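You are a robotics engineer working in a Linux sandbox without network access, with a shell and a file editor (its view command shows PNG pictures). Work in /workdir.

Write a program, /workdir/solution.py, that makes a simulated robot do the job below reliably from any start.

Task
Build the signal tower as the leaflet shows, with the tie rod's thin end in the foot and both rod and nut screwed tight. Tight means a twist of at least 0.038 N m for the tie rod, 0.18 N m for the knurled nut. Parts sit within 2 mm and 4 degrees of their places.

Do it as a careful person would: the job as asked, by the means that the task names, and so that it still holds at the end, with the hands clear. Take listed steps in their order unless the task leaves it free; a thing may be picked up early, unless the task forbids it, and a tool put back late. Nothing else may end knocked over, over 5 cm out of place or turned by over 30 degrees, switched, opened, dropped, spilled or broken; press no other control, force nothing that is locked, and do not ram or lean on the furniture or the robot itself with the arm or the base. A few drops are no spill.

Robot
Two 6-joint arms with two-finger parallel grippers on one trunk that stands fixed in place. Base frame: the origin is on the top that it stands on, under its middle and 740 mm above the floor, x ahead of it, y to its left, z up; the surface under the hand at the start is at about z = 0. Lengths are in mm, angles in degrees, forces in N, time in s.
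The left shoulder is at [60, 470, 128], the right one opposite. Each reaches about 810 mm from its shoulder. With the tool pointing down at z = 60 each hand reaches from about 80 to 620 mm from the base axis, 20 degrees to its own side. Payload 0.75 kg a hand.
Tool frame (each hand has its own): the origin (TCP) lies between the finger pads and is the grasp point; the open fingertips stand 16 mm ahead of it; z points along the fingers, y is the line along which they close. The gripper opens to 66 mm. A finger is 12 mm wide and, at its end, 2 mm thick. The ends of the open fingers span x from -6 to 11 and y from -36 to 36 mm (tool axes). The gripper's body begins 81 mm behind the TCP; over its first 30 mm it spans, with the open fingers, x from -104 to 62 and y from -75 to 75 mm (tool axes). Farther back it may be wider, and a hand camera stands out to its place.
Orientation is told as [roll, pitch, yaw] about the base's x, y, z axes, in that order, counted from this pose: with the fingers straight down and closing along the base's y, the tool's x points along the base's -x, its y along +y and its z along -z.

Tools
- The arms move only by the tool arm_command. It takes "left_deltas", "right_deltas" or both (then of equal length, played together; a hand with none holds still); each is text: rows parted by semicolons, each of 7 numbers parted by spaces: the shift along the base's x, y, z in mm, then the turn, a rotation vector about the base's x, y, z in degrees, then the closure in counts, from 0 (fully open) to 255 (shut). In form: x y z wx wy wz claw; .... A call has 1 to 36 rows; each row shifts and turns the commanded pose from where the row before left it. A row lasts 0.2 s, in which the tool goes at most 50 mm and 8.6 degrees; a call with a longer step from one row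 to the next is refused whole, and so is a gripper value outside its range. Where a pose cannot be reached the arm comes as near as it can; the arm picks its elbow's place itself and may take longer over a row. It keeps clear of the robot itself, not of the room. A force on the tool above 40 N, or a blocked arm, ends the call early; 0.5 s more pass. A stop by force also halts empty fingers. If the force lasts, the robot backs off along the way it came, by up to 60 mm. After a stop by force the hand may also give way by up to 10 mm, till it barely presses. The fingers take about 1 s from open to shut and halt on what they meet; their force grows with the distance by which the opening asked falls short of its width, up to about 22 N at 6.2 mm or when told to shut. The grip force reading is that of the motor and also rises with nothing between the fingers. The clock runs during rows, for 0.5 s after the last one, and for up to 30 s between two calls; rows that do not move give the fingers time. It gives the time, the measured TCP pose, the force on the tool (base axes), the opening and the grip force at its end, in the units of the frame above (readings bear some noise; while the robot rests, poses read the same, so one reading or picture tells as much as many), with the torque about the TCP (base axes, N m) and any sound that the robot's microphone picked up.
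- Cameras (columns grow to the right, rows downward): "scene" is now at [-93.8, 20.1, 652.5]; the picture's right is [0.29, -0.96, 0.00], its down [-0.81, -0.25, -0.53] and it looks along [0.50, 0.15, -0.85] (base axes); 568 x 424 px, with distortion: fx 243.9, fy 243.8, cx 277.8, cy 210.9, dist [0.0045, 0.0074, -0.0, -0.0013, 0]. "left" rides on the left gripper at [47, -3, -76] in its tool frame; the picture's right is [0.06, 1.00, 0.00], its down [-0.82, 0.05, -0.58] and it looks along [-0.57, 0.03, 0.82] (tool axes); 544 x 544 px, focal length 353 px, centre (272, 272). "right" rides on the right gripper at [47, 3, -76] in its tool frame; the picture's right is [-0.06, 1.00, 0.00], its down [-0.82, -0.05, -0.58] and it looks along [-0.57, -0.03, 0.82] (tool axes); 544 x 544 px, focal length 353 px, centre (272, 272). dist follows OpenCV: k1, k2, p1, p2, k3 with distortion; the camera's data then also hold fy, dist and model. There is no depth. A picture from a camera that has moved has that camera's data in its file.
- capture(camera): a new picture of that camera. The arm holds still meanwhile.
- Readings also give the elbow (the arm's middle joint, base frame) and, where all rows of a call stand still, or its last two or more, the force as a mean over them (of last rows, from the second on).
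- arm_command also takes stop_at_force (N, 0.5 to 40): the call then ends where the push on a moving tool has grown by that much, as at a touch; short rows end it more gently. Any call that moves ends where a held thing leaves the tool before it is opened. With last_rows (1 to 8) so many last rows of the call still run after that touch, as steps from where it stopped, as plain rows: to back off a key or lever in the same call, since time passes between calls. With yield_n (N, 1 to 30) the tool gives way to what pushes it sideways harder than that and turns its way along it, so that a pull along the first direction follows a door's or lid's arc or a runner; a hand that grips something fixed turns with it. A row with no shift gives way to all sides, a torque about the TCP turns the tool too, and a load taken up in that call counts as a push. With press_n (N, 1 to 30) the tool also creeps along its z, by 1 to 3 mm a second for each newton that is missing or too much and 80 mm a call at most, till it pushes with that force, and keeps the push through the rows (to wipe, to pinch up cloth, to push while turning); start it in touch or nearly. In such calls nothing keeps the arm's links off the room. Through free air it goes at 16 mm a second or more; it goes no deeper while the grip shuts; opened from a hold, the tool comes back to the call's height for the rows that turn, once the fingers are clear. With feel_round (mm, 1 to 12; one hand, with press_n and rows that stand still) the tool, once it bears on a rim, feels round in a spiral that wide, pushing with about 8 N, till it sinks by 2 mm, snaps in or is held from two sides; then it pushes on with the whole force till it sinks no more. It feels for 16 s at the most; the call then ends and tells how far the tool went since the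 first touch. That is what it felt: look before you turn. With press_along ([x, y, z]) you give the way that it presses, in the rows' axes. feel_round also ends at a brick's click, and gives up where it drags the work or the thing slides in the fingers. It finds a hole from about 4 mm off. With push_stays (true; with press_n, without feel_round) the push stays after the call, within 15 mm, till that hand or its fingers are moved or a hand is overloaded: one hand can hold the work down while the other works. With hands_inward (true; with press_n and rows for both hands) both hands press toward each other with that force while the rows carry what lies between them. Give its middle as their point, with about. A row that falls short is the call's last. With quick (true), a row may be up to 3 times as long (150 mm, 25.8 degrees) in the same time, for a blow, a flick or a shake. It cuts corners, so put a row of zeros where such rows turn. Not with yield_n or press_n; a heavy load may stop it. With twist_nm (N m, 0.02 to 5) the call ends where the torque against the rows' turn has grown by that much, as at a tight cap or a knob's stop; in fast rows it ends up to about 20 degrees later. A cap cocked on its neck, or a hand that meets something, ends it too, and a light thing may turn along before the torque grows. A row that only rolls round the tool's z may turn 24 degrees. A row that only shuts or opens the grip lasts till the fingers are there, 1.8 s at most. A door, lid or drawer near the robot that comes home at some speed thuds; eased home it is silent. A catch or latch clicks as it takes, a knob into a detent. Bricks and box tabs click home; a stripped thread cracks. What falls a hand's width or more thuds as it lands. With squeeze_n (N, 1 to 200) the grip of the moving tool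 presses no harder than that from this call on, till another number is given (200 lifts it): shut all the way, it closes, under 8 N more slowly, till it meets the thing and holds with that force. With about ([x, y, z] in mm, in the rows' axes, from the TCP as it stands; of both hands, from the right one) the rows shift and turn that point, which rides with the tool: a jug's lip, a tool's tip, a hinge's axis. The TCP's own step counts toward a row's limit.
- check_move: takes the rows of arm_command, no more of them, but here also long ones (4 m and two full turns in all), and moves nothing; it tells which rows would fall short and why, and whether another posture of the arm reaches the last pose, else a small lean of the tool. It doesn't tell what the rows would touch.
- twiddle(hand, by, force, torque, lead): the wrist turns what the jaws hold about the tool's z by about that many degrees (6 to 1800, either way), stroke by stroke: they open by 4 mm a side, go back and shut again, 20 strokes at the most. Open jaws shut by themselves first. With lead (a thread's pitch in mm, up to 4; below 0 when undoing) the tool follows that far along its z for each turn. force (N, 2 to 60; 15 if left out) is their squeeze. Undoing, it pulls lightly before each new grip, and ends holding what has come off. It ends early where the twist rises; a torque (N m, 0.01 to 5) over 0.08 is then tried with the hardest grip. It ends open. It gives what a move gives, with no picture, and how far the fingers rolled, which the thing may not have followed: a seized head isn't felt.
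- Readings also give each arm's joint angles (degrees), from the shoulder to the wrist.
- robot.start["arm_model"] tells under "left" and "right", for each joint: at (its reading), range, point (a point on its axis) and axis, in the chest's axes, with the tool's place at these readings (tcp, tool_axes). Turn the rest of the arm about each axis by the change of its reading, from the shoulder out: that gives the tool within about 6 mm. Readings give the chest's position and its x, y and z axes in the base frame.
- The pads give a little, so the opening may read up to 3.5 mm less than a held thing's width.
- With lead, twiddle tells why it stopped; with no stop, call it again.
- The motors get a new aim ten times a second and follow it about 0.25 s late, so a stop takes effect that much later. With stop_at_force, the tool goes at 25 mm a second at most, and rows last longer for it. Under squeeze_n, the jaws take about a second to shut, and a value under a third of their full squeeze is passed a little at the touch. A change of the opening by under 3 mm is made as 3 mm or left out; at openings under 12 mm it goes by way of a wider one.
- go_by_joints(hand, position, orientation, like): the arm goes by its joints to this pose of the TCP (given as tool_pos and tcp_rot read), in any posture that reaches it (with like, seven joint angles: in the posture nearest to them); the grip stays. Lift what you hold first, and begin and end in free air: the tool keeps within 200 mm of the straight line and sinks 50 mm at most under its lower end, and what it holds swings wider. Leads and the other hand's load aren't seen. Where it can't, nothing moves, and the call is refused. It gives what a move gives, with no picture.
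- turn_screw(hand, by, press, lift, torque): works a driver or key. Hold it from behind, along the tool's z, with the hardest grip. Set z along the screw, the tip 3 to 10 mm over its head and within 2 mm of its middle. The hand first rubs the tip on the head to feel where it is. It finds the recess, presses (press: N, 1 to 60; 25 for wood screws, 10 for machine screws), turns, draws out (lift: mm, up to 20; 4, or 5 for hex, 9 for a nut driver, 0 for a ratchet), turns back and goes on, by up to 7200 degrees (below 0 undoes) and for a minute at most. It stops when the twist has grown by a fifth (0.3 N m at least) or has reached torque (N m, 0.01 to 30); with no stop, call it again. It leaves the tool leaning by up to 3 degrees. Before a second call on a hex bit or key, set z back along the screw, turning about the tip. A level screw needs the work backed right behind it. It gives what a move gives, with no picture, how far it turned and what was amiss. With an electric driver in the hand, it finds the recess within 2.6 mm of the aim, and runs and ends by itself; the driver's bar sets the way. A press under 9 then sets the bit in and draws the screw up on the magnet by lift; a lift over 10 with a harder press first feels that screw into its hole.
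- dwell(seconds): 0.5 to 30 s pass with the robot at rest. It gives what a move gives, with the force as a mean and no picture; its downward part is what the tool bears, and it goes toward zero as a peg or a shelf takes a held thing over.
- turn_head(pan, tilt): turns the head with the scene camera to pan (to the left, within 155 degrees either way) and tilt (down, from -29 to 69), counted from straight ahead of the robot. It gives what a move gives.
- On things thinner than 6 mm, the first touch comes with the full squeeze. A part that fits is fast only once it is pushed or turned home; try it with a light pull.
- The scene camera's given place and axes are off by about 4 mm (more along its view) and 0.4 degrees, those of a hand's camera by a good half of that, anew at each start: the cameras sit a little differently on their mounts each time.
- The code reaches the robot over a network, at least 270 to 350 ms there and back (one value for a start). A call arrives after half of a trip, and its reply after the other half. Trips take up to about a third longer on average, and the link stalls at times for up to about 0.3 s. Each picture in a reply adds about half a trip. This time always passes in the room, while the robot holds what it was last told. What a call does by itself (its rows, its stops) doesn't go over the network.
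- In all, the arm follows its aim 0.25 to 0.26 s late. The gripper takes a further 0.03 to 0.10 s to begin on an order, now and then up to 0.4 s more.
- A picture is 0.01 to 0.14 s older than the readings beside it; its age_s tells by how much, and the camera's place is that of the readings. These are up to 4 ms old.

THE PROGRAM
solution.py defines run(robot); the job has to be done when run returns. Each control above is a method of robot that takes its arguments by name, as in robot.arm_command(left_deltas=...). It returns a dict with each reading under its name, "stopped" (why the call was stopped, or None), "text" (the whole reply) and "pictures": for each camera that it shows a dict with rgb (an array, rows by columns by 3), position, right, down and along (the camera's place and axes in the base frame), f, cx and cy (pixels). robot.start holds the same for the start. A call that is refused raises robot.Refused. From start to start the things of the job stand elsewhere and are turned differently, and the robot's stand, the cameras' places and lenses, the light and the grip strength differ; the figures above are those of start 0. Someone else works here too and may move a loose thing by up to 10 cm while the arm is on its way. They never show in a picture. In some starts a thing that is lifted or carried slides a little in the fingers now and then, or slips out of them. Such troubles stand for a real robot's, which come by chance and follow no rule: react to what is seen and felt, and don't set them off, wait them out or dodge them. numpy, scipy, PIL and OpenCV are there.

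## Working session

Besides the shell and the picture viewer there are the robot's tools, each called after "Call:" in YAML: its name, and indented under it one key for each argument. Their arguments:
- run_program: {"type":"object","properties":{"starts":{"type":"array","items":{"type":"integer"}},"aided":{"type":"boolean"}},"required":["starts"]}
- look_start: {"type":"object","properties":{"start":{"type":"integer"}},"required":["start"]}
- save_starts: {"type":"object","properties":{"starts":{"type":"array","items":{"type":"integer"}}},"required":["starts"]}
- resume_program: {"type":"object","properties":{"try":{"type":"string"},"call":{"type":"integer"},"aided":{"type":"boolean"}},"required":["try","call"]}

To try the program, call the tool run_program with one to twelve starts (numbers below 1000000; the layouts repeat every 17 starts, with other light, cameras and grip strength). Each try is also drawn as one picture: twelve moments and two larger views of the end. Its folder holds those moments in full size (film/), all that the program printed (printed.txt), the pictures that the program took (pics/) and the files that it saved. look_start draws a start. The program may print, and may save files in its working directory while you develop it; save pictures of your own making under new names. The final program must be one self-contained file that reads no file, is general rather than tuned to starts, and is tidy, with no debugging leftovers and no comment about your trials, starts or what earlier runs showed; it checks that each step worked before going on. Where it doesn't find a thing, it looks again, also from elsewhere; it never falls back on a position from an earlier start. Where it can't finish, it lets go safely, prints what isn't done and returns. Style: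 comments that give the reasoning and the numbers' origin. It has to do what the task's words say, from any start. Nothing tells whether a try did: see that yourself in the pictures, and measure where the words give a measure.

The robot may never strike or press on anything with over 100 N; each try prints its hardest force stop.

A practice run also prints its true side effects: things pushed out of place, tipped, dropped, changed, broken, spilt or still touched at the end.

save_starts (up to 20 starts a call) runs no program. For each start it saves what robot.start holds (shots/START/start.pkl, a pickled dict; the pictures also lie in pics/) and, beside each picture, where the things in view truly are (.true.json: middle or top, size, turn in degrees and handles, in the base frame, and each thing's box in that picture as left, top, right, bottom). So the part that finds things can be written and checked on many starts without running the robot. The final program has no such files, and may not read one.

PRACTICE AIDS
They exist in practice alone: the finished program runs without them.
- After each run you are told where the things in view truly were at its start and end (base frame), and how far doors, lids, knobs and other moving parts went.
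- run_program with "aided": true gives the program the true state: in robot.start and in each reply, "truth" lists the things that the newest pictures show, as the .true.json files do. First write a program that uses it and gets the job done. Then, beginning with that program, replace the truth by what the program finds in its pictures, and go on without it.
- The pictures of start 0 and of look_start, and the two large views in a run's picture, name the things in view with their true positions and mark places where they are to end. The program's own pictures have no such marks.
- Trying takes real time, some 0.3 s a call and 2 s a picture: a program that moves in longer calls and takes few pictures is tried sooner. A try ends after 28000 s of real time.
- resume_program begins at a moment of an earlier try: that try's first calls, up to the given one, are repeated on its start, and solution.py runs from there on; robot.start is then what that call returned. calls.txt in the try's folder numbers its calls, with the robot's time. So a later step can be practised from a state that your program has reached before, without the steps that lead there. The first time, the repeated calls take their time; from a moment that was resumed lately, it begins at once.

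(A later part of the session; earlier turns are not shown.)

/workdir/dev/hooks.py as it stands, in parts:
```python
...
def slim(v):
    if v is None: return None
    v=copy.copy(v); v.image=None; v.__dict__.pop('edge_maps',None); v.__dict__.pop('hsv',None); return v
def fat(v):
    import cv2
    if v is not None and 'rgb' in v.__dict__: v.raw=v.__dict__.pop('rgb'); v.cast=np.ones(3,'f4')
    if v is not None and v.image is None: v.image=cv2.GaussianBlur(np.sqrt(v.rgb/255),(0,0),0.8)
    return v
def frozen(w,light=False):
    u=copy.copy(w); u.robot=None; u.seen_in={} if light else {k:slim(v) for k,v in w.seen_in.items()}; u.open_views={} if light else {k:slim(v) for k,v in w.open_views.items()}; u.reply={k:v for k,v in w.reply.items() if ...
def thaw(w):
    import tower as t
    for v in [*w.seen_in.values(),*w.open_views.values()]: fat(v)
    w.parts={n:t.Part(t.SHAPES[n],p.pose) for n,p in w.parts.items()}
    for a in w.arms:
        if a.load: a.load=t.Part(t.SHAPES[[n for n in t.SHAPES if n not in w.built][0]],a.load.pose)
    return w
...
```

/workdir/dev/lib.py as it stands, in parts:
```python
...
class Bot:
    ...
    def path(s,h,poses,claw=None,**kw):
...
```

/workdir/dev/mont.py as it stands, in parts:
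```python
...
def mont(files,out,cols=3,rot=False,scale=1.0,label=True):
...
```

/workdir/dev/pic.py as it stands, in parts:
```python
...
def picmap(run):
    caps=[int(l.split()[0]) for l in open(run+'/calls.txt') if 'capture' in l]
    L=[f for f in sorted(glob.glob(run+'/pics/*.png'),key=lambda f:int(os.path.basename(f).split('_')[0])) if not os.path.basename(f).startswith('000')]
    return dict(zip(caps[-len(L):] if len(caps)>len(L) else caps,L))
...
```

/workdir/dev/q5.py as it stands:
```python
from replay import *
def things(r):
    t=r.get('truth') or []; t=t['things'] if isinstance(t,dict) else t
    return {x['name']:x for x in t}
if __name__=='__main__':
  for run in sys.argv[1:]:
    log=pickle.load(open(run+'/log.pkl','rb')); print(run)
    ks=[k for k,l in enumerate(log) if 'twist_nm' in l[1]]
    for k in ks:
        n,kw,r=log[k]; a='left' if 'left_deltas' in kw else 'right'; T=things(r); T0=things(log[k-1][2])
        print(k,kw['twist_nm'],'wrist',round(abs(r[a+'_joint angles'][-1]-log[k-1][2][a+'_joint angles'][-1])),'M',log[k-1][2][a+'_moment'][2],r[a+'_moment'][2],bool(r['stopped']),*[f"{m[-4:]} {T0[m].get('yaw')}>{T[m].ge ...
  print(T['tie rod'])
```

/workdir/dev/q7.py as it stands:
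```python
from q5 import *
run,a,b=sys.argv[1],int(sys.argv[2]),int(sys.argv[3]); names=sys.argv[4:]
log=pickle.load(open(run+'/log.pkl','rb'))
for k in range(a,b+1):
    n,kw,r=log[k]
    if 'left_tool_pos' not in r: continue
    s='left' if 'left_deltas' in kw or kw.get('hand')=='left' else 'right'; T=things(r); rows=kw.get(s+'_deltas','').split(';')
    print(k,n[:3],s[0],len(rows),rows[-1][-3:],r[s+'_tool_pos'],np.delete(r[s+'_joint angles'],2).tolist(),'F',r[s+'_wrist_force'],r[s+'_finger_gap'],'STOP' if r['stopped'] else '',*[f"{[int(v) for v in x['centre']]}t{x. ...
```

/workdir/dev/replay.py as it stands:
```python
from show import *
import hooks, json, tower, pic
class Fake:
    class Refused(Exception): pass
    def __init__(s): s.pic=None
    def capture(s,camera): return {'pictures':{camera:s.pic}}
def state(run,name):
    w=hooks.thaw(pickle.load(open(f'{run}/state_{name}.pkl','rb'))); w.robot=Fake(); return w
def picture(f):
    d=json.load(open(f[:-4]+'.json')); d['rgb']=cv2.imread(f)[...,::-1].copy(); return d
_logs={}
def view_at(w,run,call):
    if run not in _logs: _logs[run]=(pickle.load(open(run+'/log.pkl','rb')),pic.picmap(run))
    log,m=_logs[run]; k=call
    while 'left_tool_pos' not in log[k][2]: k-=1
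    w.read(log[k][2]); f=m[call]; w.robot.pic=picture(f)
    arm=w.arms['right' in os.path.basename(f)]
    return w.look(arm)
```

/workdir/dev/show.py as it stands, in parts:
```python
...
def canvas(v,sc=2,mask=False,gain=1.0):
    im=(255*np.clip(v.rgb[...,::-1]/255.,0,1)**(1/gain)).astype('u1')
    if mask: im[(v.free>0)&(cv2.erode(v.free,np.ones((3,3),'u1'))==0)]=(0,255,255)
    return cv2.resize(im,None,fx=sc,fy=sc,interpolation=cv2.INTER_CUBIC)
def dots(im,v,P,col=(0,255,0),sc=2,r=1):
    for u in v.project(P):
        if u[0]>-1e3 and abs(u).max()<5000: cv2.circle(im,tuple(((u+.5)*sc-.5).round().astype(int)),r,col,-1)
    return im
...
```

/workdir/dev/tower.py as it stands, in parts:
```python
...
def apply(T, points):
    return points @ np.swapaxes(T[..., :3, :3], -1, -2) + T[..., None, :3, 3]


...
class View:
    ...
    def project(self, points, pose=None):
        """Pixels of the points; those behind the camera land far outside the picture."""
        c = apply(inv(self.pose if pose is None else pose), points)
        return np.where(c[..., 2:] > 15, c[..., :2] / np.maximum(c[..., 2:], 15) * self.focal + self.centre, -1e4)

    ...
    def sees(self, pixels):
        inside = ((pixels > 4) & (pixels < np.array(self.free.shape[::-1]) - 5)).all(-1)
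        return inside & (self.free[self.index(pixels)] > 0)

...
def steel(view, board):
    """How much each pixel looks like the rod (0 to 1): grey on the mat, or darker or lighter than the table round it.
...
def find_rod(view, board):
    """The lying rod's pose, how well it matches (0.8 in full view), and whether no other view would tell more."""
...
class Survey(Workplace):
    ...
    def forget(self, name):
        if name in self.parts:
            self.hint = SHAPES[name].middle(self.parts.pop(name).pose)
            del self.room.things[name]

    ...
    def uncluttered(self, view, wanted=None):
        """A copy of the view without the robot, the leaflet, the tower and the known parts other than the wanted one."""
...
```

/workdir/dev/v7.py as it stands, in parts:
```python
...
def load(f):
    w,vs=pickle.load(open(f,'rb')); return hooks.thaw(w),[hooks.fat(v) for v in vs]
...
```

```bash
cd /workdir/dev; python3 q7.py ../runs/047_start93 72 80 rod | cut -c1-230; echo; grep -n "take rod\|Slipped\|FAULT" ../runs/047_start95/trace.txt ../runs/046_start88/trace.txt ../runs/046_start89/trace.txt | cut -c1-200; echo; grep -h "take rod" ../runs/04[0-7]*/trace.txt ../runs/03[6-9]*/trace.txt | awk '{print}' | cut -c1-100 | wc -l
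```

```text
72 dwe r 1  [418.8, -214.0, 94.5] [24.1, 12.1, 105.9, 33.6, 52.4, -78.6] F [-0.1, 0.3, -0.9] 29.9  [416, -208, 25]t90
74 arm r 3 139 [418.8, -213.9, 65.0] [24.1, 14.9, 108.3, 36.1, 47.9, -82.2] F [0.8, 0.1, 1.8] 29.9  [416, -208, 25]t90
75 arm r 6 139 [418.2, -214.4, 34.3] [24.2, 18.2, 110.1, 38.7, 43.9, -86.3] F [-0.2, 0.0, 2.0] 29.9  [416, -208, 25]t90
76 arm r 2 255 [417.1, -213.5, 34.6] [24.2, 18.2, 110.1, 38.9, 44.2, -86.3] F [-1.8, -0.4, 0.8] 7.0  [414, -208, 25]t90
77 arm r 5 255 [415.1, -213.0, 103.7] [24.1, 11.2, 105.3, 33.4, 54.2, -77.6] F [0.2, 0.5, -3.9] 7.8  [413, -209, 90]t91
78 arm r 25 255 [415.7, -212.9, 105.6] [24.1, 11.0, 105.2, 33.3, 54.3, -76.8] F [-0.5, -0.4, -1.7] 0.0 STOP [442, -214, 16]t82
79 arm r 2 0 0 [415.8, -212.8, 105.7] [24.1, 11.0, 105.2, 33.3, 54.3, -76.9] F [1.1, 0.6, -0.2] 66.1  [442, -214, 16]t82
80 go_ r 1  [415.2, -213.3, 105.6] [24.1, 11.0, 105.1, 33.2, 54.6, -76.8] F [-1.3, -0.5, -0.8] 66.1  [442, -214, 16]t82

../runs/047_start95/trace.txt:16:[77 133] take rod [-0.2  0.1  0. ] 7.0 [ 38.9  11.5 121.1  40.7  37.5 -80.4]
../runs/047_start95/trace.txt:25:    raise Slipped("the part slipped out of the fingers")
../runs/047_start95/trace.txt:26:tower.Slipped: the part slipped out of the fingers
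../runs/047_start95/trace.txt:119:[360 587] take rod [-0.5 -1.7  1. ] 5.1 [ 57.3  33.3  83.8 -13.3  88.5 149.3]
../runs/047_start95/trace.txt:120:[361 589] #### FAULT ['carry', 'rod', 0.7]
../runs/047_start95/trace.txt:129:    raise Slipped("the part slipped out of the fingers")
../runs/047_start95/trace.txt:130:tower.Slipped: the part slipped out of the fingers
../runs/047_start95/trace.txt:146:[410 685] take rod [0.3 1.1 1. ] 6.6 [  68.6   27.6   89.9    0.6   64.6 -110.3]
../runs/047_start95/trace.txt:153:[432 721] take rod [0.3 0.2 0.2] 7.0 [ 39.1  11.4 121.   40.3  37.7 -80.1]
../runs/047_start95/trace.txt:177:[473 783] #### FAULT ['stop_screw', 'rod']
../runs/046_start88/trace.txt:15:[80 138] take rod [ 0.4 -0.6 -0.1] 7.0 [ 17.6  16.6 113.2  38.6  47.2 -95.2]
../runs/046_start88/trace.txt:24:    raise Slipped("the part slipped out of the fingers")
../runs/046_start88/trace.txt:25:tower.Slipped: the part slipped out of the fingers
../runs/046_start88/trace.txt:39:[117 217] take rod [-0.4  1.   0.2] 6.7 [ 17.8  15.7 114.5  39.   45.4 -95.7]
../runs/046_start88/trace.txt:40:[118 219] #### FAULT ['lift', 'rod', 15]
../runs/046_start88/trace.txt:49:    raise Slipped("the part slipped out of the fingers")
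../runs/046_start88/trace.txt:50:tower.Slipped: the part slipped out of the fingers
../runs/046_start88/trace.txt:65:[161 309] take rod [ 0.2  0.9 -0.2] 7.0 [ 35.   16.2 106.7  -5.9  49.8 -49.7]
../runs/046_start88/trace.txt:72:[183 342] take rod [-0.4  0.5 -0.3] 7.0 [ 17.5  16.6 113.   38.2  47.6 -94.9]
../runs/046_start88/trace.txt:83:[208 380] #### FAULT ['stop_screw', 'rod']
../runs/046_start89/trace.txt:16:[78 138] take rod [ 1.2 -0.4 -0.2] 6.9 [ 31.1   6.9 127.8  44.2  39.2 -91.2]
../runs/046_start89/trace.txt:17:[79 140] #### FAULT ['lift', 'rod', 10]
../runs/046_start89/trace.txt:26:    raise Slipped("the part slipped out of the fingers")
../runs/046_start89/trace.txt:27:tower.Slipped: the part slipped out of the fingers
../runs/046_start89/trace.txt:46:[129 237] take rod [-0.4 -1.1  0.2] 3.7 [ 43.9  11.2 116.4   3.   53.9 133.7]
../runs/046_start89/trace.txt:55:    raise Slipped("the part slipped out of the fingers")
../runs/046_start89/trace.txt:56:tower.Slipped: the part slipped out of the fingers
../runs/046_start89/trace.txt:76:[178 332] take rod [ 0.5 -0.4  0.7] 3.8 [ 44.7  10.8 117.2   2.8  53.6 134.5]
../runs/046_start89/trace.txt:85:    raise Slipped("the part slipped out of the fingers")
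../runs/046_start89/trace.txt:86:tower.Slipped: the part slipped out of the fingers
../runs/046_start89/trace.txt:101:[207 389] take rod [ 1.4 -0.7  0.7] 3.7 [ 45.2  11.7 115.8   1.9  53.9 -44.1]
../runs/046_start89/trace.txt:110:    raise Slipped("the part slipped out of the fingers")
../runs/046_start89/trace.txt:111:tower.Slipped: the part slipped out of the fingers
../runs/046_start89/trace.txt:127:[244 459] take rod [-0.9  0.   0.2] 6.9 [ 30.2   6.  129.4  45.7  37.7 -93.1]
../runs/046_start89/trace.txt:136:    raise Slipped("the part slipped out of the fingers")
../runs/046_start89/trace.txt:137:tower.Slipped: the part slipped out of the fingers
../runs/046_start89/trace.txt:152:[277 530] take rod [ 1.3 -1.2 -0.9] 6.9 [ 30.2   6.2 128.6  44.6  39.6 -92.6]
../runs/046_start89/trace.txt:173:[314 584] #### FAULT ['stop_screw', 'rod']

103
```

```bash
cd /workdir/dev; cat hooks.py harness.py rerun.py q5.py; ls ../runs/047_start91 | head -30; ls ../runs/047_start91/pics | wc -l; du -sh ../runs; df -h /workdir | tail -1
```

```text
import pickle, copy, numpy as np, os
np.set_printoptions(precision=1,suppress=True,linewidth=200)
S=dict(robot=None,file=None,n=0)
def trace(*a):
    r=S['robot']
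    if r is None: 
        if S.get('print'): print(*a)
        return
    if S['file'] is None: S['file']=open('trace.txt','w',buffering=1)
    t=[l[2]['time_s'] for l in r.log[-4:] if 'time_s' in l[2]]
    print(f"[{r.n+S['n']} {t[-1] if t else 0:.0f}]",*a,file=S['file'])
def slim(v):
    if v is None: return None
    v=copy.copy(v); v.image=None; v.__dict__.pop('edge_maps',None); v.__dict__.pop('hsv',None); return v
def fat(v):
    import cv2
    if v is not None and 'rgb' in v.__dict__: v.raw=v.__dict__.pop('rgb'); v.cast=np.ones(3,'f4')
    if v is not None and v.image is None: v.image=cv2.GaussianBlur(np.sqrt(v.rgb/255),(0,0),0.8)
    return v
def frozen(w,light=False):
    u=copy.copy(w); u.robot=None; u.seen_in={} if light else {k:slim(v) for k,v in w.seen_in.items()}; u.open_views={} if light else {k:slim(v) for k,v in w.open_views.items()}; u.reply={k:v for k,v in w.reply.items() if k!='pictures'}; return u
def thaw(w):
    import tower as t
    for v in [*w.seen_in.values(),*w.open_views.values()]: fat(v)
    w.parts={n:t.Part(t.SHAPES[n],p.pose) for n,p in w.parts.items()}
    for a in w.arms:
        if a.load: a.load=t.Part(t.SHAPES[[n for n in t.SHAPES if n not in w.built][0]],a.load.pose)
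    return w
def keep(w,views,name):
    r=S['robot']
    if r is not None: pickle.dump((frozen(w,True),[slim(v) for v in views]),open(f"view_{r.n+S['n']:04d}_{name}.pkl",'wb'))
def mark(w,name):
    r=S['robot']
    if r is None: return
    u=frozen(w); u.call=r.n+S['n']; pickle.dump(u,open(f'state_{name}.pkl','wb')); trace('==== CHECKPOINT',name)
import pickle, sys, os, time, traceback, copy
sys.path.insert(0,'/workdir/dev')
import numpy as np
np.set_printoptions(precision=2,suppress=True,linewidth=200)
class Proxy:
    def __init__(s,robot):
        s._r=robot; s.start=robot.start; s.Refused=robot.Refused; s.n=0; s.log=[('start',{},s._slim(robot.start))]
    def _slim(s,r):
        r=dict(r)
        if r.get('pictures'): r['pictures']={k:{a:b for a,b in v.items() if a!='rgb'} for k,v in r['pictures'].items()}
        return r
    def __getattr__(s,name):
        if name.startswith('__'): raise AttributeError(name)
        def f(**kw):
            r=getattr(s._r,name)(**kw); s.n+=1; s.log.append((name,kw,s._slim(r))); return r
        return f
    def save(s): pickle.dump(s.log,open('log.pkl','wb'))
def truth(robot):
    t=robot.start['truth']; t=t['things'] if isinstance(t,dict) else t
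    return {x['name']:x for x in t}
def checkpoint(w,name):
    r=w.robot; w.robot=None
    try: pickle.dump(w,open(f'state_{name}.pkl','wb'))
    finally: w.robot=r
    print('CHECKPOINT',name,'call',r.n,'t',w.reply['time_s'])
def restore(path,robot):
    w=pickle.load(open(path,'rb')); w.robot=robot; return w
def keep(w,view,name):
    v=copy.copy(view); v.image=None; v.rgb=np.clip(v.rgb.round(),0,255).astype('u1'); pickle.dump((v,[copy.deepcopy(a) for a in w.arms]),open(f'view_{name}.pkl','wb'))
def reshape(w):
    import tower as t
    for n,(sh,P) in list(getattr(w,'parts',{}).items()):
        w.parts[n]=(t.ROD if 'rod' in n else t.NUT if 'nut' in n else t.COVER if 'cover' in n else t.BUZZER if 'buzz' in n else t.TIER,P)
    for a,(sh,I) in list(w.loads.items()):
        w.loads[a]=({204:t.ROD,16:t.NUT,19:t.COVER}.get(int(sh.height),t.TIER if len(sh.rings)==7 else t.BUZZER),I)
    return w
def say(w,arm,tag=''):
    from tower import origin
    r=w.reply; print(f"[{w.robot.n} t={r['time_s']}] {tag}",'tcp',origin(arm.tool()),'cmd-read',origin(arm.command)-np.array(r[arm.name+'_tool_pos']),'F',r[arm.name+'_wrist_force'],'M',r[arm.name+'_moment'],'gap',arm.gap,r['stopped'] or '')
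def extra(r):
    return ' | '.join(l for l in r['text'].split('\n') if not any(l.startswith(k) for k in ('left_','right_','chest','head','time_s')))[:600]
import os
os.environ['OMP_NUM_THREADS']='1'; os.environ['OPENBLAS_NUM_THREADS']='1'
from replay import *
import resource
class End(BaseException): pass
class Rerun:
    class Refused(Exception): pass
    def __init__(s,run,upto=10**6):
        s.run=run; s.log=pickle.load(open(run+'/log.pkl','rb')); s.m=pic.picmap(run); s.n=0; s.upto=upto; s.peak=0
        s.start=dict(s.log[0][2]); s.start['pictures']={c:picture(f'{run}/pics/000_{c}.png') for c in ('scene','left','right')}
    def __getattr__(s,name):
        if name.startswith('__'): raise AttributeError(name)
        def f(**kw):
            s.n+=1
            if s.n>=min(len(s.log),s.upto): raise End
            n,kw0,r=s.log[s.n]; assert n==name,(s.n,n,name); r=dict(r)
            if name=='capture': r['pictures']={kw['camera']:picture(s.m[s.n])}
            p=resource.getrusage(0).ru_maxrss//1024
            if p>s.peak+15: s.peak=p; print(s.n,name,'rss',rss(),'peak',p,'cpu',round(time.process_time()),flush=True)
            return r
        return f
if __name__=='__main__':
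    r=Rerun(sys.argv[1],int(sys.argv[2]))
    try: tower.run(r)
    except End: pass
    print('end',r.n,rss(),resource.getrusage(0).ru_maxrss//1024,time.process_time())
from replay import *
def things(r):
    t=r.get('truth') or []; t=t['things'] if isinstance(t,dict) else t
    return {x['name']:x for x in t}
if __name__=='__main__':
  for run in sys.argv[1:]:
    log=pickle.load(open(run+'/log.pkl','rb')); print(run)
    ks=[k for k,l in enumerate(log) if 'twist_nm' in l[1]]
    for k in ks:
        n,kw,r=log[k]; a='left' if 'left_deltas' in kw else 'right'; T=things(r); T0=things(log[k-1][2])
        print(k,kw['twist_nm'],'wrist',round(abs(r[a+'_joint angles'][-1]-log[k-1][2][a+'_joint angles'][-1])),'M',log[k-1][2][a+'_moment'][2],r[a+'_moment'][2],bool(r['stopped']),*[f"{m[-4:]} {T0[m].get('yaw')}>{T[m].get('yaw')} z{T[m]['centre'][2]}" for m in ('tie rod','knurled nut','tower foot') if m in T and m in T0])
  print(T['tie rod'])
calls.txt
film
film.png
log.pkl
pics
printed.txt
solution.py
state_prepared.pkl
trace.txt
288
13G	../runs
/dev/vda        252G   15G   67G  19% /
```

```bash
cd /workdir; for s in 91 94 95 87; do echo == $s; grep -n "rod\|FAULT\|^tower" runs/047_start$s/trace.txt | grep -v "File\|raise" | cut -c1-140 | sed -n 4,30p; done
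```

```text
== 91
15:[76 123] take rod [ 2.1  0.5 -0.4] 6.8 [ 30.6  21.9 104.   36.9  43.6 -83.7]
16:[77 125] #### FAULT ['carry', 'rod', 0.5]
26:tower.Slipped: the part slipped out of the fingers
31:[88 143] found rod [ 23.  -37.8  13. ] 90
33:[92 150] found rod [ 23.1 -37.9  13. ] 90
38:[111 192] confirm rod 0.57 [ 0.  -0.1  0. ] True
39:[111 192] found rod [ 23.2 -38.   13. ] 90
40:[116 204] found rod [ 23.4 -38.4  13. ] 90
41:[120 209] found rod [ 22.8 -38.2  13. ] 90
42:[125 220] confirm rod 0.56 [-0.1  0.3  0. ] True
43:[125 220] found rod [ 22.7 -37.9  13. ] 90
44:[130 230] found rod [ 22.5 -38.1  13. ] 90
45:[135 239] confirm rod 0.56 [ 0.2 -0.4  0. ] True
46:[135 239] found rod [ 22.7 -38.6  13. ] 90
47:[140 251] found rod [ 23.1 -38.3  13. ] 90
48:[145 263] confirm rod 0.56 [-0.  0.  0.] True
49:[145 263] found rod [ 23.1 -38.3  13. ] 90
50:[150 276] found rod [ 23.5 -38.3  13. ] 90
51:[155 289] confirm rod 0.56 [-0.2  0.5  0. ] True
52:[155 289] found rod [ 23.2 -37.8  13. ] 90
62:tower.Failed: the rod could not be taken
67:[161 300] found rod [ 22.1 -38.   13. ] 90
68:[165 308] found rod [ 23.1 -37.6  13. ] 90
74:[187 352] confirm rod 0.56 [ 0.1 -0.2  0. ] True
75:[187 352] found rod [ 23.2 -37.8  13. ] 90
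76:[192 362] found rod [ 23.2 -37.9  13. ] 90
77:[196 369] found rod [ 23.2 -37.8  13. ] 90
== 94
15:[77 133] take rod [ 0.9 -0.8 -0.1] 7.0 [ 38.6  11.  121.7  41.7  36.3 -76.5]
16:[81 144] #### FAULT ['over', 'rod', 4]
27:tower.Failed: the fingers have lost their hold of the rod
53:tower.Failed: the rod was not found
79:tower.Failed: the rod was not found
106:tower.Failed: the rod was not found
133:tower.Failed: the rod was not found
174:tower.Failed: the rod was not found
== 95
14:[74 126] found rod [ 106.2 -178.2   25. ] 90
16:[77 133] take rod [-0.2  0.1  0. ] 7.0 [ 38.9  11.5 121.1  40.7  37.5 -80.4]
26:tower.Slipped: the part slipped out of the fingers
29:[84 144] found rod [ 100.6 -179.6   25. ] 90
33:[88 151] found rod [ 100.8 -179.9   25. ] 90
34:[92 158] found rod [  99.  -165.6   13. ] 90
39:[118 210] confirm rod 0.69 [1.9 0.1 0. ] True
40:[118 210] found rod [ 100.9 -165.5   13. ] 90
41:[123 217] found rod [ 102.1 -178.3   25. ] 90
42:[127 222] found rod [ 101.9 -179.5   25. ] 90
43:[131 227] found rod [ 101.3 -179.5   25. ] 90
44:[135 232] found rod [ 100.9 -178.2   25. ] 90
45:[139 238] found rod [ 101.5 -179.7   25. ] 90
46:[143 243] found rod [  99.6 -164.6   13. ] 90
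47:[148 250] confirm rod 0.67 [ 0.8  0.  -0. ] True
48:[148 250] found rod [ 100.3 -164.5   13. ] 90
49:[153 262] found rod [ 100.2 -179.3   25. ] 90
50:[157 267] found rod [ 100.9 -180.    25. ] 90
51:[162 279] confirm rod 0.65 [  0.6   0.  -12. ] False
52:[162 279] found rod [  98.7 -129.7   13. ] 90
53:[167 290] found rod [ 101.5 -179.3   25. ] 90
54:[172 300] confirm rod 0.64 [  0.4   0.  -12. ] False
55:[172 300] found rod [  99.2 -131.7   13. ] 90
56:[177 310] found rod [ 101.9 -179.2   25. ] 90
57:[182 321] confirm rod 0.64 [ -0.6  -0.  -12. ] False
58:[182 321] found rod [  98.6 -129.8   13. ] 90
59:[187 329] found rod [ 101.1 -179.7   25. ] 90
== 87
15:[77 131] take rod [ 1.2  0.5 -0.1] 6.9 [ 32.7   5.9 129.4  42.2  35.7 -87.6]
16:[78 133] #### FAULT ['carry', 'rod', 0.8]
26:tower.Slipped: the part slipped out of the fingers
31:[89 153] found rod [50.3 49.  13. ] 90
34:[93 162] found rod [-14.4  67.1  13. ] 90
38:[109 193] confirm rod 0.5 [ 0.1  0.2 -0. ] True
39:[109 193] found rod [-14.3  67.3  13. ] 90
41:[112 200] take rod [ 1.3 -0.5  0.8] 6.7 [-68.4  31.   84.4  -1.1  63.2 -52.6]
52:tower.Failed: there is no place to put the part down
64:tower.Failed: there is no place to put the part down
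76:tower.Failed: there is no place to put the part down
88:tower.Failed: there is no place to put the part down
100:tower.Failed: there is no place to put the part down
112:tower.Failed: there is no place to put the part down
124:tower.Failed: there is no place to put the part down
136:tower.Failed: there is no place to put the part down
148:tower.Failed: there is no place to put the part down
160:tower.Failed: there is no place to put the part down
172:tower.Failed: there is no place to put the part down
184:tower.Failed: there is no place to put the part down
196:tower.Failed: there is no place to put the part down
208:tower.Failed: there is no place to put the part down
231:tower.Failed: there is no place to put the part down
239:tower.Failed: there is no place to put the part down
247:tower.Failed: there is no place to put the part down
255:tower.Failed: there is no place to put the part down
263:tower.Failed: there is no place to put the part down
```

```bash
cd /workdir/dev; cat replay.py pic.py; cat v7.py w7.py | head -80; cat mont.py | head -30
```

```text
from show import *
import hooks, json, tower, pic
class Fake:
    class Refused(Exception): pass
    def __init__(s): s.pic=None
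    def capture(s,camera): return {'pictures':{camera:s.pic}}
def state(run,name):
    w=hooks.thaw(pickle.load(open(f'{run}/state_{name}.pkl','rb'))); w.robot=Fake(); return w
def picture(f):
    d=json.load(open(f[:-4]+'.json')); d['rgb']=cv2.imread(f)[...,::-1].copy(); return d
_logs={}
def view_at(w,run,call):
    if run not in _logs: _logs[run]=(pickle.load(open(run+'/log.pkl','rb')),pic.picmap(run))
    log,m=_logs[run]; k=call
    while 'left_tool_pos' not in log[k][2]: k-=1
    w.read(log[k][2]); f=m[call]; w.robot.pic=picture(f)
    arm=w.arms['right' in os.path.basename(f)]
    return w.look(arm)
import sys, glob, os
sys.path.insert(0,'/workdir/dev')
from mont import mont
def picmap(run):
    caps=[int(l.split()[0]) for l in open(run+'/calls.txt') if 'capture' in l]
    L=[f for f in sorted(glob.glob(run+'/pics/*.png'),key=lambda f:int(os.path.basename(f).split('_')[0])) if not os.path.basename(f).startswith('000')]
    return dict(zip(caps[-len(L):] if len(caps)>len(L) else caps,L))
if __name__=='__main__':
    m=picmap(sys.argv[1]); mont([m[int(c)] for c in sys.argv[4:]],'/tmp/m.png',int(sys.argv[2]),True,float(sys.argv[3]))
from replay import *
import glob
def load(f):
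    w,vs=pickle.load(open(f,'rb')); return hooks.thaw(w),[hooks.fat(v) for v in vs]
if __name__=='__main__':
  ims=[]
  for f in sys.argv[1:]:
    w,(v,)=load(f); arm=[a for a in w.arms if a.load][0]
    im=canvas(v,2,gain=1.3)
    held=w.see_load(arm,v); v.hide(arm.load.shape.hull(arm.tool(v.q)@held,1)); T=w.see_tower(v)
    dots(im,v,ROD.edges(T@shift(Z*SEATS['rod']),v,8)[0],(0,255,0)); dots(im,v,arm.load.shape.edges(arm.tool(v.q)@held,v,10)[0],(0,0,255))
    ims.append(cv2.resize(im,(760,760),interpolation=cv2.INTER_AREA))
  cv2.imwrite('/tmp/m.png',np.hstack(ims))
from v7 import *
from tower import *
from q5 import things
import time
hooks.S['print']=True
for f in sys.argv[1:]:
    w,views=load(f); arm=[a for a in w.arms if a.load][0]; it=iter(views); w.look=lambda a:next(it)
    k=int(os.path.basename(f)[5:9]); log=pickle.load(open(os.path.dirname(f)+'/log.pkl','rb')); t=time.time()
    try: way=w.see_rod_tip(arm); P=arm.tool(views[1].q)@arm.load.pose; print(f,ROD.middle(P)-origin(w.tower),angle(axis_of(P),Z),time.time()-t)
    except Failed as e: print(f,e)
    T=things(log[k-1][2]); print('   truth',np.array(T['tie rod']['centre'])-T['tower foot']['centre']+[0,0,27],T['tie rod']['tilt'])
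import sys, cv2, numpy as np, glob, os
def mont(files,out,cols=3,rot=False,scale=1.0,label=True):
    ims=[]
    for f in files:
        im=cv2.imread(f) if isinstance(f,str) else f
        if rot and im.shape[0]==544: im=im[::-1,::-1].copy()
        if scale!=1: im=cv2.resize(im,None,fx=scale,fy=scale,interpolation=cv2.INTER_AREA if scale<1 else cv2.INTER_CUBIC)
        if label and isinstance(f,str): cv2.putText(im,os.path.basename(f),(4,14),0,0.5,(0,255,255),1)
        ims.append(im)
    h=max(i.shape[0] for i in ims); w=max(i.shape[1] for i in ims)
    rows=(len(ims)+cols-1)//cols
    M=np.zeros((rows*h,cols*w,3),np.uint8)
    for k,i in enumerate(ims): M[k//cols*h:k//cols*h+i.shape[0],k%cols*w:k%cols*w+i.shape[1]]=i
    cv2.imwrite(out,M)
if __name__=='__main__':
    a=sys.argv[1:]; mont(a[4:],a[0],int(a[1]),a[2]=='r',float(a[3]))
```

```bash
cd /workdir/dev; cat show.py | head -40; cat > k1.py <<'E'
from replay import *
from tower import *
from q5 import things
import glob
class F2(Fake):
    def dwell(s,seconds): return s.r
out={}
for run in sorted(glob.glob('/workdir/runs/04[67]*')+['/workdir/runs/045_start83']):
    if not os.path.exists(run+'/log.pkl'): continue
    w=state(run,'prepared'); w.robot=F2(); log=pickle.load(open(run+'/log.pkl','rb')); m=pic.picmap(run)
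    B=None
    for l in log:
        T=things(l[2])
        if 'tower kit board' in T: B=T['tower kit board']; break
    cases={}
    for k in sorted(m):
        if k<=w.call or log[k][1]['camera']=='scene': continue
        T=things(log[k][2]); r=log[k-1][2]
        if 'tie rod' not in T or min(r['left_finger_gap'],r['right_finger_gap'])<12: continue
        t=T['tie rod']
        if t['tilt']<45 or t['tilt']>135: continue
        key=(*np.round(np.array(t['centre'])/4).astype(int).tolist(),round(t['yaw']/3))
        cases.setdefault(key,[]).append((k,t))
    for key,ks in cases.items():
        print(os.path.basename(run),len(ks),ks[0][0],ks[-1][0],np.array(ks[0][1]['centre'])-[*B['centre'][:2],0],ks[0][1]['yaw'],ks[0][1]['tilt'],ks[0][1]['foot_top_z'],list(ks[0][1]))
E
python3 k1.py | cut -c1-130
```

```text
from harness import *
from tower import *
from mont import mont
def getview(path):
    v,arms=pickle.load(open(path,'rb')); v.rgb=v.rgb.astype('f4'); v.image=cv2.GaussianBlur(np.sqrt(v.rgb/255),(0,0),0.8); return v,arms
def canvas(v,sc=2,mask=False,gain=1.0):
    im=(255*np.clip(v.rgb[...,::-1]/255.,0,1)**(1/gain)).astype('u1')
    if mask: im[(v.free>0)&(cv2.erode(v.free,np.ones((3,3),'u1'))==0)]=(0,255,255)
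    return cv2.resize(im,None,fx=sc,fy=sc,interpolation=cv2.INTER_CUBIC)
def dots(im,v,P,col=(0,255,0),sc=2,r=1):
    for u in v.project(P):
        if u[0]>-1e3 and abs(u).max()<5000: cv2.circle(im,tuple(((u+.5)*sc-.5).round().astype(int)),r,col,-1)
    return im
def crop(im,v,p,half,sc=2):
    u=((v.project(p[None])[0]+.5)*sc).astype(int); im=cv2.copyMakeBorder(im,*[half*2]*4,cv2.BORDER_CONSTANT); u=np.clip(u,-half,im.shape[0]-3*half)+half*2
    return im[u[1]-half:u[1]+half,u[0]-half:u[0]+half]
045_start83 1 73 73 [ 106. -178.   25.] 0.0 90 [20.0, 30.0] ['name', 'centre', 'size', 'yaw', 'tilt', 'foot_top_z']
045_start83 940 87 3963 [  82. -132.   13.] 0.0 90 [8.0, 18.0] ['name', 'centre', 'size', 'yaw', 'tilt', 'foot_top_z']
046_start83 3 77 151 [ 106. -178.   25.] 0.0 90 [20.0, 30.0] ['name', 'centre', 'size', 'yaw', 'tilt', 'foot_top_z']
046_start83 9 91 129 [  82. -133.   13.] 2.0 90 [8.0, 18.0] ['name', 'centre', 'size', 'yaw', 'tilt', 'foot_top_z']
046_start86 1 75 75 [ 106. -178.   25.] 0.0 90 [20.0, 30.0] ['name', 'centre', 'size', 'yaw', 'tilt', 'foot_top_z']
046_start87 1 74 74 [ 106. -178.   25.] 0.0 90 [20.0, 30.0] ['name', 'centre', 'size', 'yaw', 'tilt', 'foot_top_z']
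046_start87 38 93 289 [ 10. -14.  53.] -161.0 66 [7.0, 99.0] ['name', 'centre', 'size', 'yaw', 'tilt', 'foot_top_z']
046_start88 9 77 180 [ 106. -178.   25.] 0.0 90 [20.0, 30.0] ['name', 'centre', 'size', 'yaw', 'tilt', 'foot_top_z']
046_start88 6 128 158 [ 104. -163.   25.] 1.0 90 [20.0, 30.0] ['name', 'centre', 'size', 'yaw', 'tilt', 'foot_top_z']
046_start89 1 74 74 [ 106. -178.   25.] 0.0 90 [20.0, 30.0] ['name', 'centre', 'size', 'yaw', 'tilt', 'foot_top_z']
046_start89 8 89 125 [  95. -183.   29.] 0.0 90 [24.0, 34.0] ['name', 'centre', 'size', 'yaw', 'tilt', 'foot_top_z']
046_start89 8 136 172 [  91. -185.   29.] 0.0 90 [24.0, 34.0] ['name', 'centre', 'size', 'yaw', 'tilt', 'foot_top_z']
046_start89 4 185 203 [  95. -185.   29.] 0.0 90 [24.0, 34.0] ['name', 'centre', 'size', 'yaw', 'tilt', 'foot_top_z']
046_start89 11 214 273 [ 105. -185.   25.] -1.0 90 [19.0, 31.0] ['name', 'centre', 'size', 'yaw', 'tilt', 'foot_top_z']
046_start90 3 73 149 [ 106. -178.   25.] 0.0 90 [20.0, 30.0] ['name', 'centre', 'size', 'yaw', 'tilt', 'foot_top_z']
046_start90 7 93 127 [  56. -128.   13.] 0.0 90 [8.0, 18.0] ['name', 'centre', 'size', 'yaw', 'tilt', 'foot_top_z']
047_start86 1 78 78 [ 106. -178.   25.] 0.0 90 [20.0, 30.0] ['name', 'centre', 'size', 'yaw', 'tilt', 'foot_top_z']
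047_start86 31 98 274 [-33. 102.  43.] 170.0 107 [7.0, 78.0] ['name', 'centre', 'size', 'yaw', 'tilt', 'foot_top_z']
047_start87 1 74 74 [ 106. -178.   25.] 0.0 90 [20.0, 30.0] ['name', 'centre', 'size', 'yaw', 'tilt', 'foot_top_z']
047_start87 5 89 109 [-14.  67.  13.] -107.0 90 [8.0, 18.0] ['name', 'centre', 'size', 'yaw', 'tilt', 'foot_top_z']
047_start91 1 73 73 [ 106. -178.   25.] 0.0 90 [20.0, 30.0] ['name', 'centre', 'size', 'yaw', 'tilt', 'foot_top_z']
047_start91 125 88 715 [ 23. -38.  13.] -67.0 90 [8.0, 18.0] ['name', 'centre', 'size', 'yaw', 'tilt', 'foot_top_z']
047_start92 1 74 74 [ 106. -178.   25.] 0.0 90 [20.0, 30.0] ['name', 'centre', 'size', 'yaw', 'tilt', 'foot_top_z']
047_start93 1 73 73 [ 106. -178.   25.] 0.0 90 [20.0, 30.0] ['name', 'centre', 'size', 'yaw', 'tilt', 'foot_top_z']
047_start93 111 85 696 [ 132. -184.   16.] 35.0 82 [-2.0, 34.0] ['name', 'centre', 'size', 'yaw', 'tilt', 'foot_top_z']
047_start94 1 74 74 [ 106. -178.   25.] 0.0 90 [20.0, 30.0] ['name', 'centre', 'size', 'yaw', 'tilt', 'foot_top_z']
047_start94 101 94 670 [-127.   73.   37.] -113.0 109 [-2.0, 76.0] ['name', 'centre', 'size', 'yaw', 'tilt', 'foot_top_z']
047_start95 3 74 429 [ 106. -178.   25.] 0.0 90 [20.0, 30.0] ['name', 'centre', 'size', 'yaw', 'tilt', 'foot_top_z']
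047_start95 59 84 356 [ 101. -180.   27.] 3.0 92 [19.0, 35.0] ['name', 'centre', 'size', 'yaw', 'tilt', 'foot_top_z']
047_start95 8 372 406 [-12. -63.  13.] 90.0 90 [9.0, 17.0] ['name', 'centre', 'size', 'yaw', 'tilt', 'foot_top_z']
```

```bash
cd /workdir/dev; cat > k2.py <<'E'
from replay import *
from tower import *
from q5 import things
import glob
class F2(Fake):
    def dwell(s,seconds): return s.r
os.makedirs('/workdir/dev/rods',exist_ok=True)
for run in sorted(glob.glob('/workdir/runs/04[67]*')+['/workdir/runs/045_start83']) if len(sys.argv)<2 else sys.argv[1:]:
    if not os.path.exists(run+'/log.pkl'): continue
    w=state(run,'prepared'); w.robot=F2(); log=pickle.load(open(run+'/log.pkl','rb')); m=pic.picmap(run)
    B=next(things(l[2])['tower kit board'] for l in log if 'tower kit board' in things(l[2]))
    w.forget('rod'); cases={}
    for k in sorted(m):
        if k<=w.call or log[k][1]['camera']=='scene': continue
        T=things(log[k][2]); r=log[k-1][2]
        if 'tie rod' not in T or min(r['left_finger_gap'],r['right_finger_gap'])<12: continue
        t=T['tie rod']
        if t['tilt']<45 or t['tilt']>135: continue
        key=(*np.round(np.array(t['centre'])/4).astype(int).tolist(),round(t['yaw']/3))
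        cases.setdefault(key,[]).append((k,t))
    for key,ks in cases.items():
        if len(ks)<4: continue
        views=[]
        for k,t in ks[:16]:
            w.robot.r=log[k-1][2]; v=view_at(w,run,k); v.call=k; views.append(hooks.slim(v))
        c=apply(w.room.board,(np.array(t['centre'])-[*B['centre'][:2],0])[None])[0]
        pickle.dump((hooks.frozen(w,True),views,c,t),open(f'rods/{os.path.basename(run)}_{ks[0][0]}.pkl','wb'))
E
time python3 k2.py; ls rods
cat > k3.py <<'E'
from replay import *
from tower import *
def load(f):
    w,vs,c,t=pickle.load(open(f,'rb')); return hooks.thaw(w),[hooks.fat(v) for v in vs],c,t
if __name__=='__main__':
  ims=[]
  for f in sys.argv[2:]:
    w,vs,c,t=load(f); n=0
    for v in vs:
        u=w.uncluttered(v,'rod')
        if not v.sees(v.project(c[None]))[0]: continue
        s=steel(u,w.room.board); p,sc,sure=find_rod(u,w.room.board)
        im=canvas(v,1,gain=1.2); dots(im,v,apply(p,np.linspace(0,204,12)[:,None]*Z),(0,0,255),1); dots(im,v,c[None],(0,255,0),1,3)
        cv2.putText(im,f'{v.call} {sc:.2f}',(4,20),0,.7,(0,255,255),2)
        ims+= [im,cv2.cvtColor((s*255).astype('u1'),cv2.COLOR_GRAY2BGR)]; n+=1
        if n>=int(sys.argv[1]): break
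  mont(ims,'/tmp/m.png',6,False,0.58)
E
python3 k3.py 3 rods/046_start87_93.pkl rods/047_start86_98.pkl rods/047_start93_85.pkl rods/047_start94_94.pkl
```

```text
045_start83_87.pkl
046_start83_91.pkl
046_start87_93.pkl
046_start88_128.pkl
046_start88_77.pkl
046_start89_136.pkl
046_start89_185.pkl
046_start89_214.pkl
046_start89_89.pkl
046_start90_93.pkl
047_start86_98.pkl
047_start87_89.pkl
047_start91_88.pkl
047_start93_85.pkl
047_start94_94.pkl
047_start95_372.pkl
047_start95_84.pkl
real	0m18.229s
user	0m17.624s
sys	0m0.655s
```

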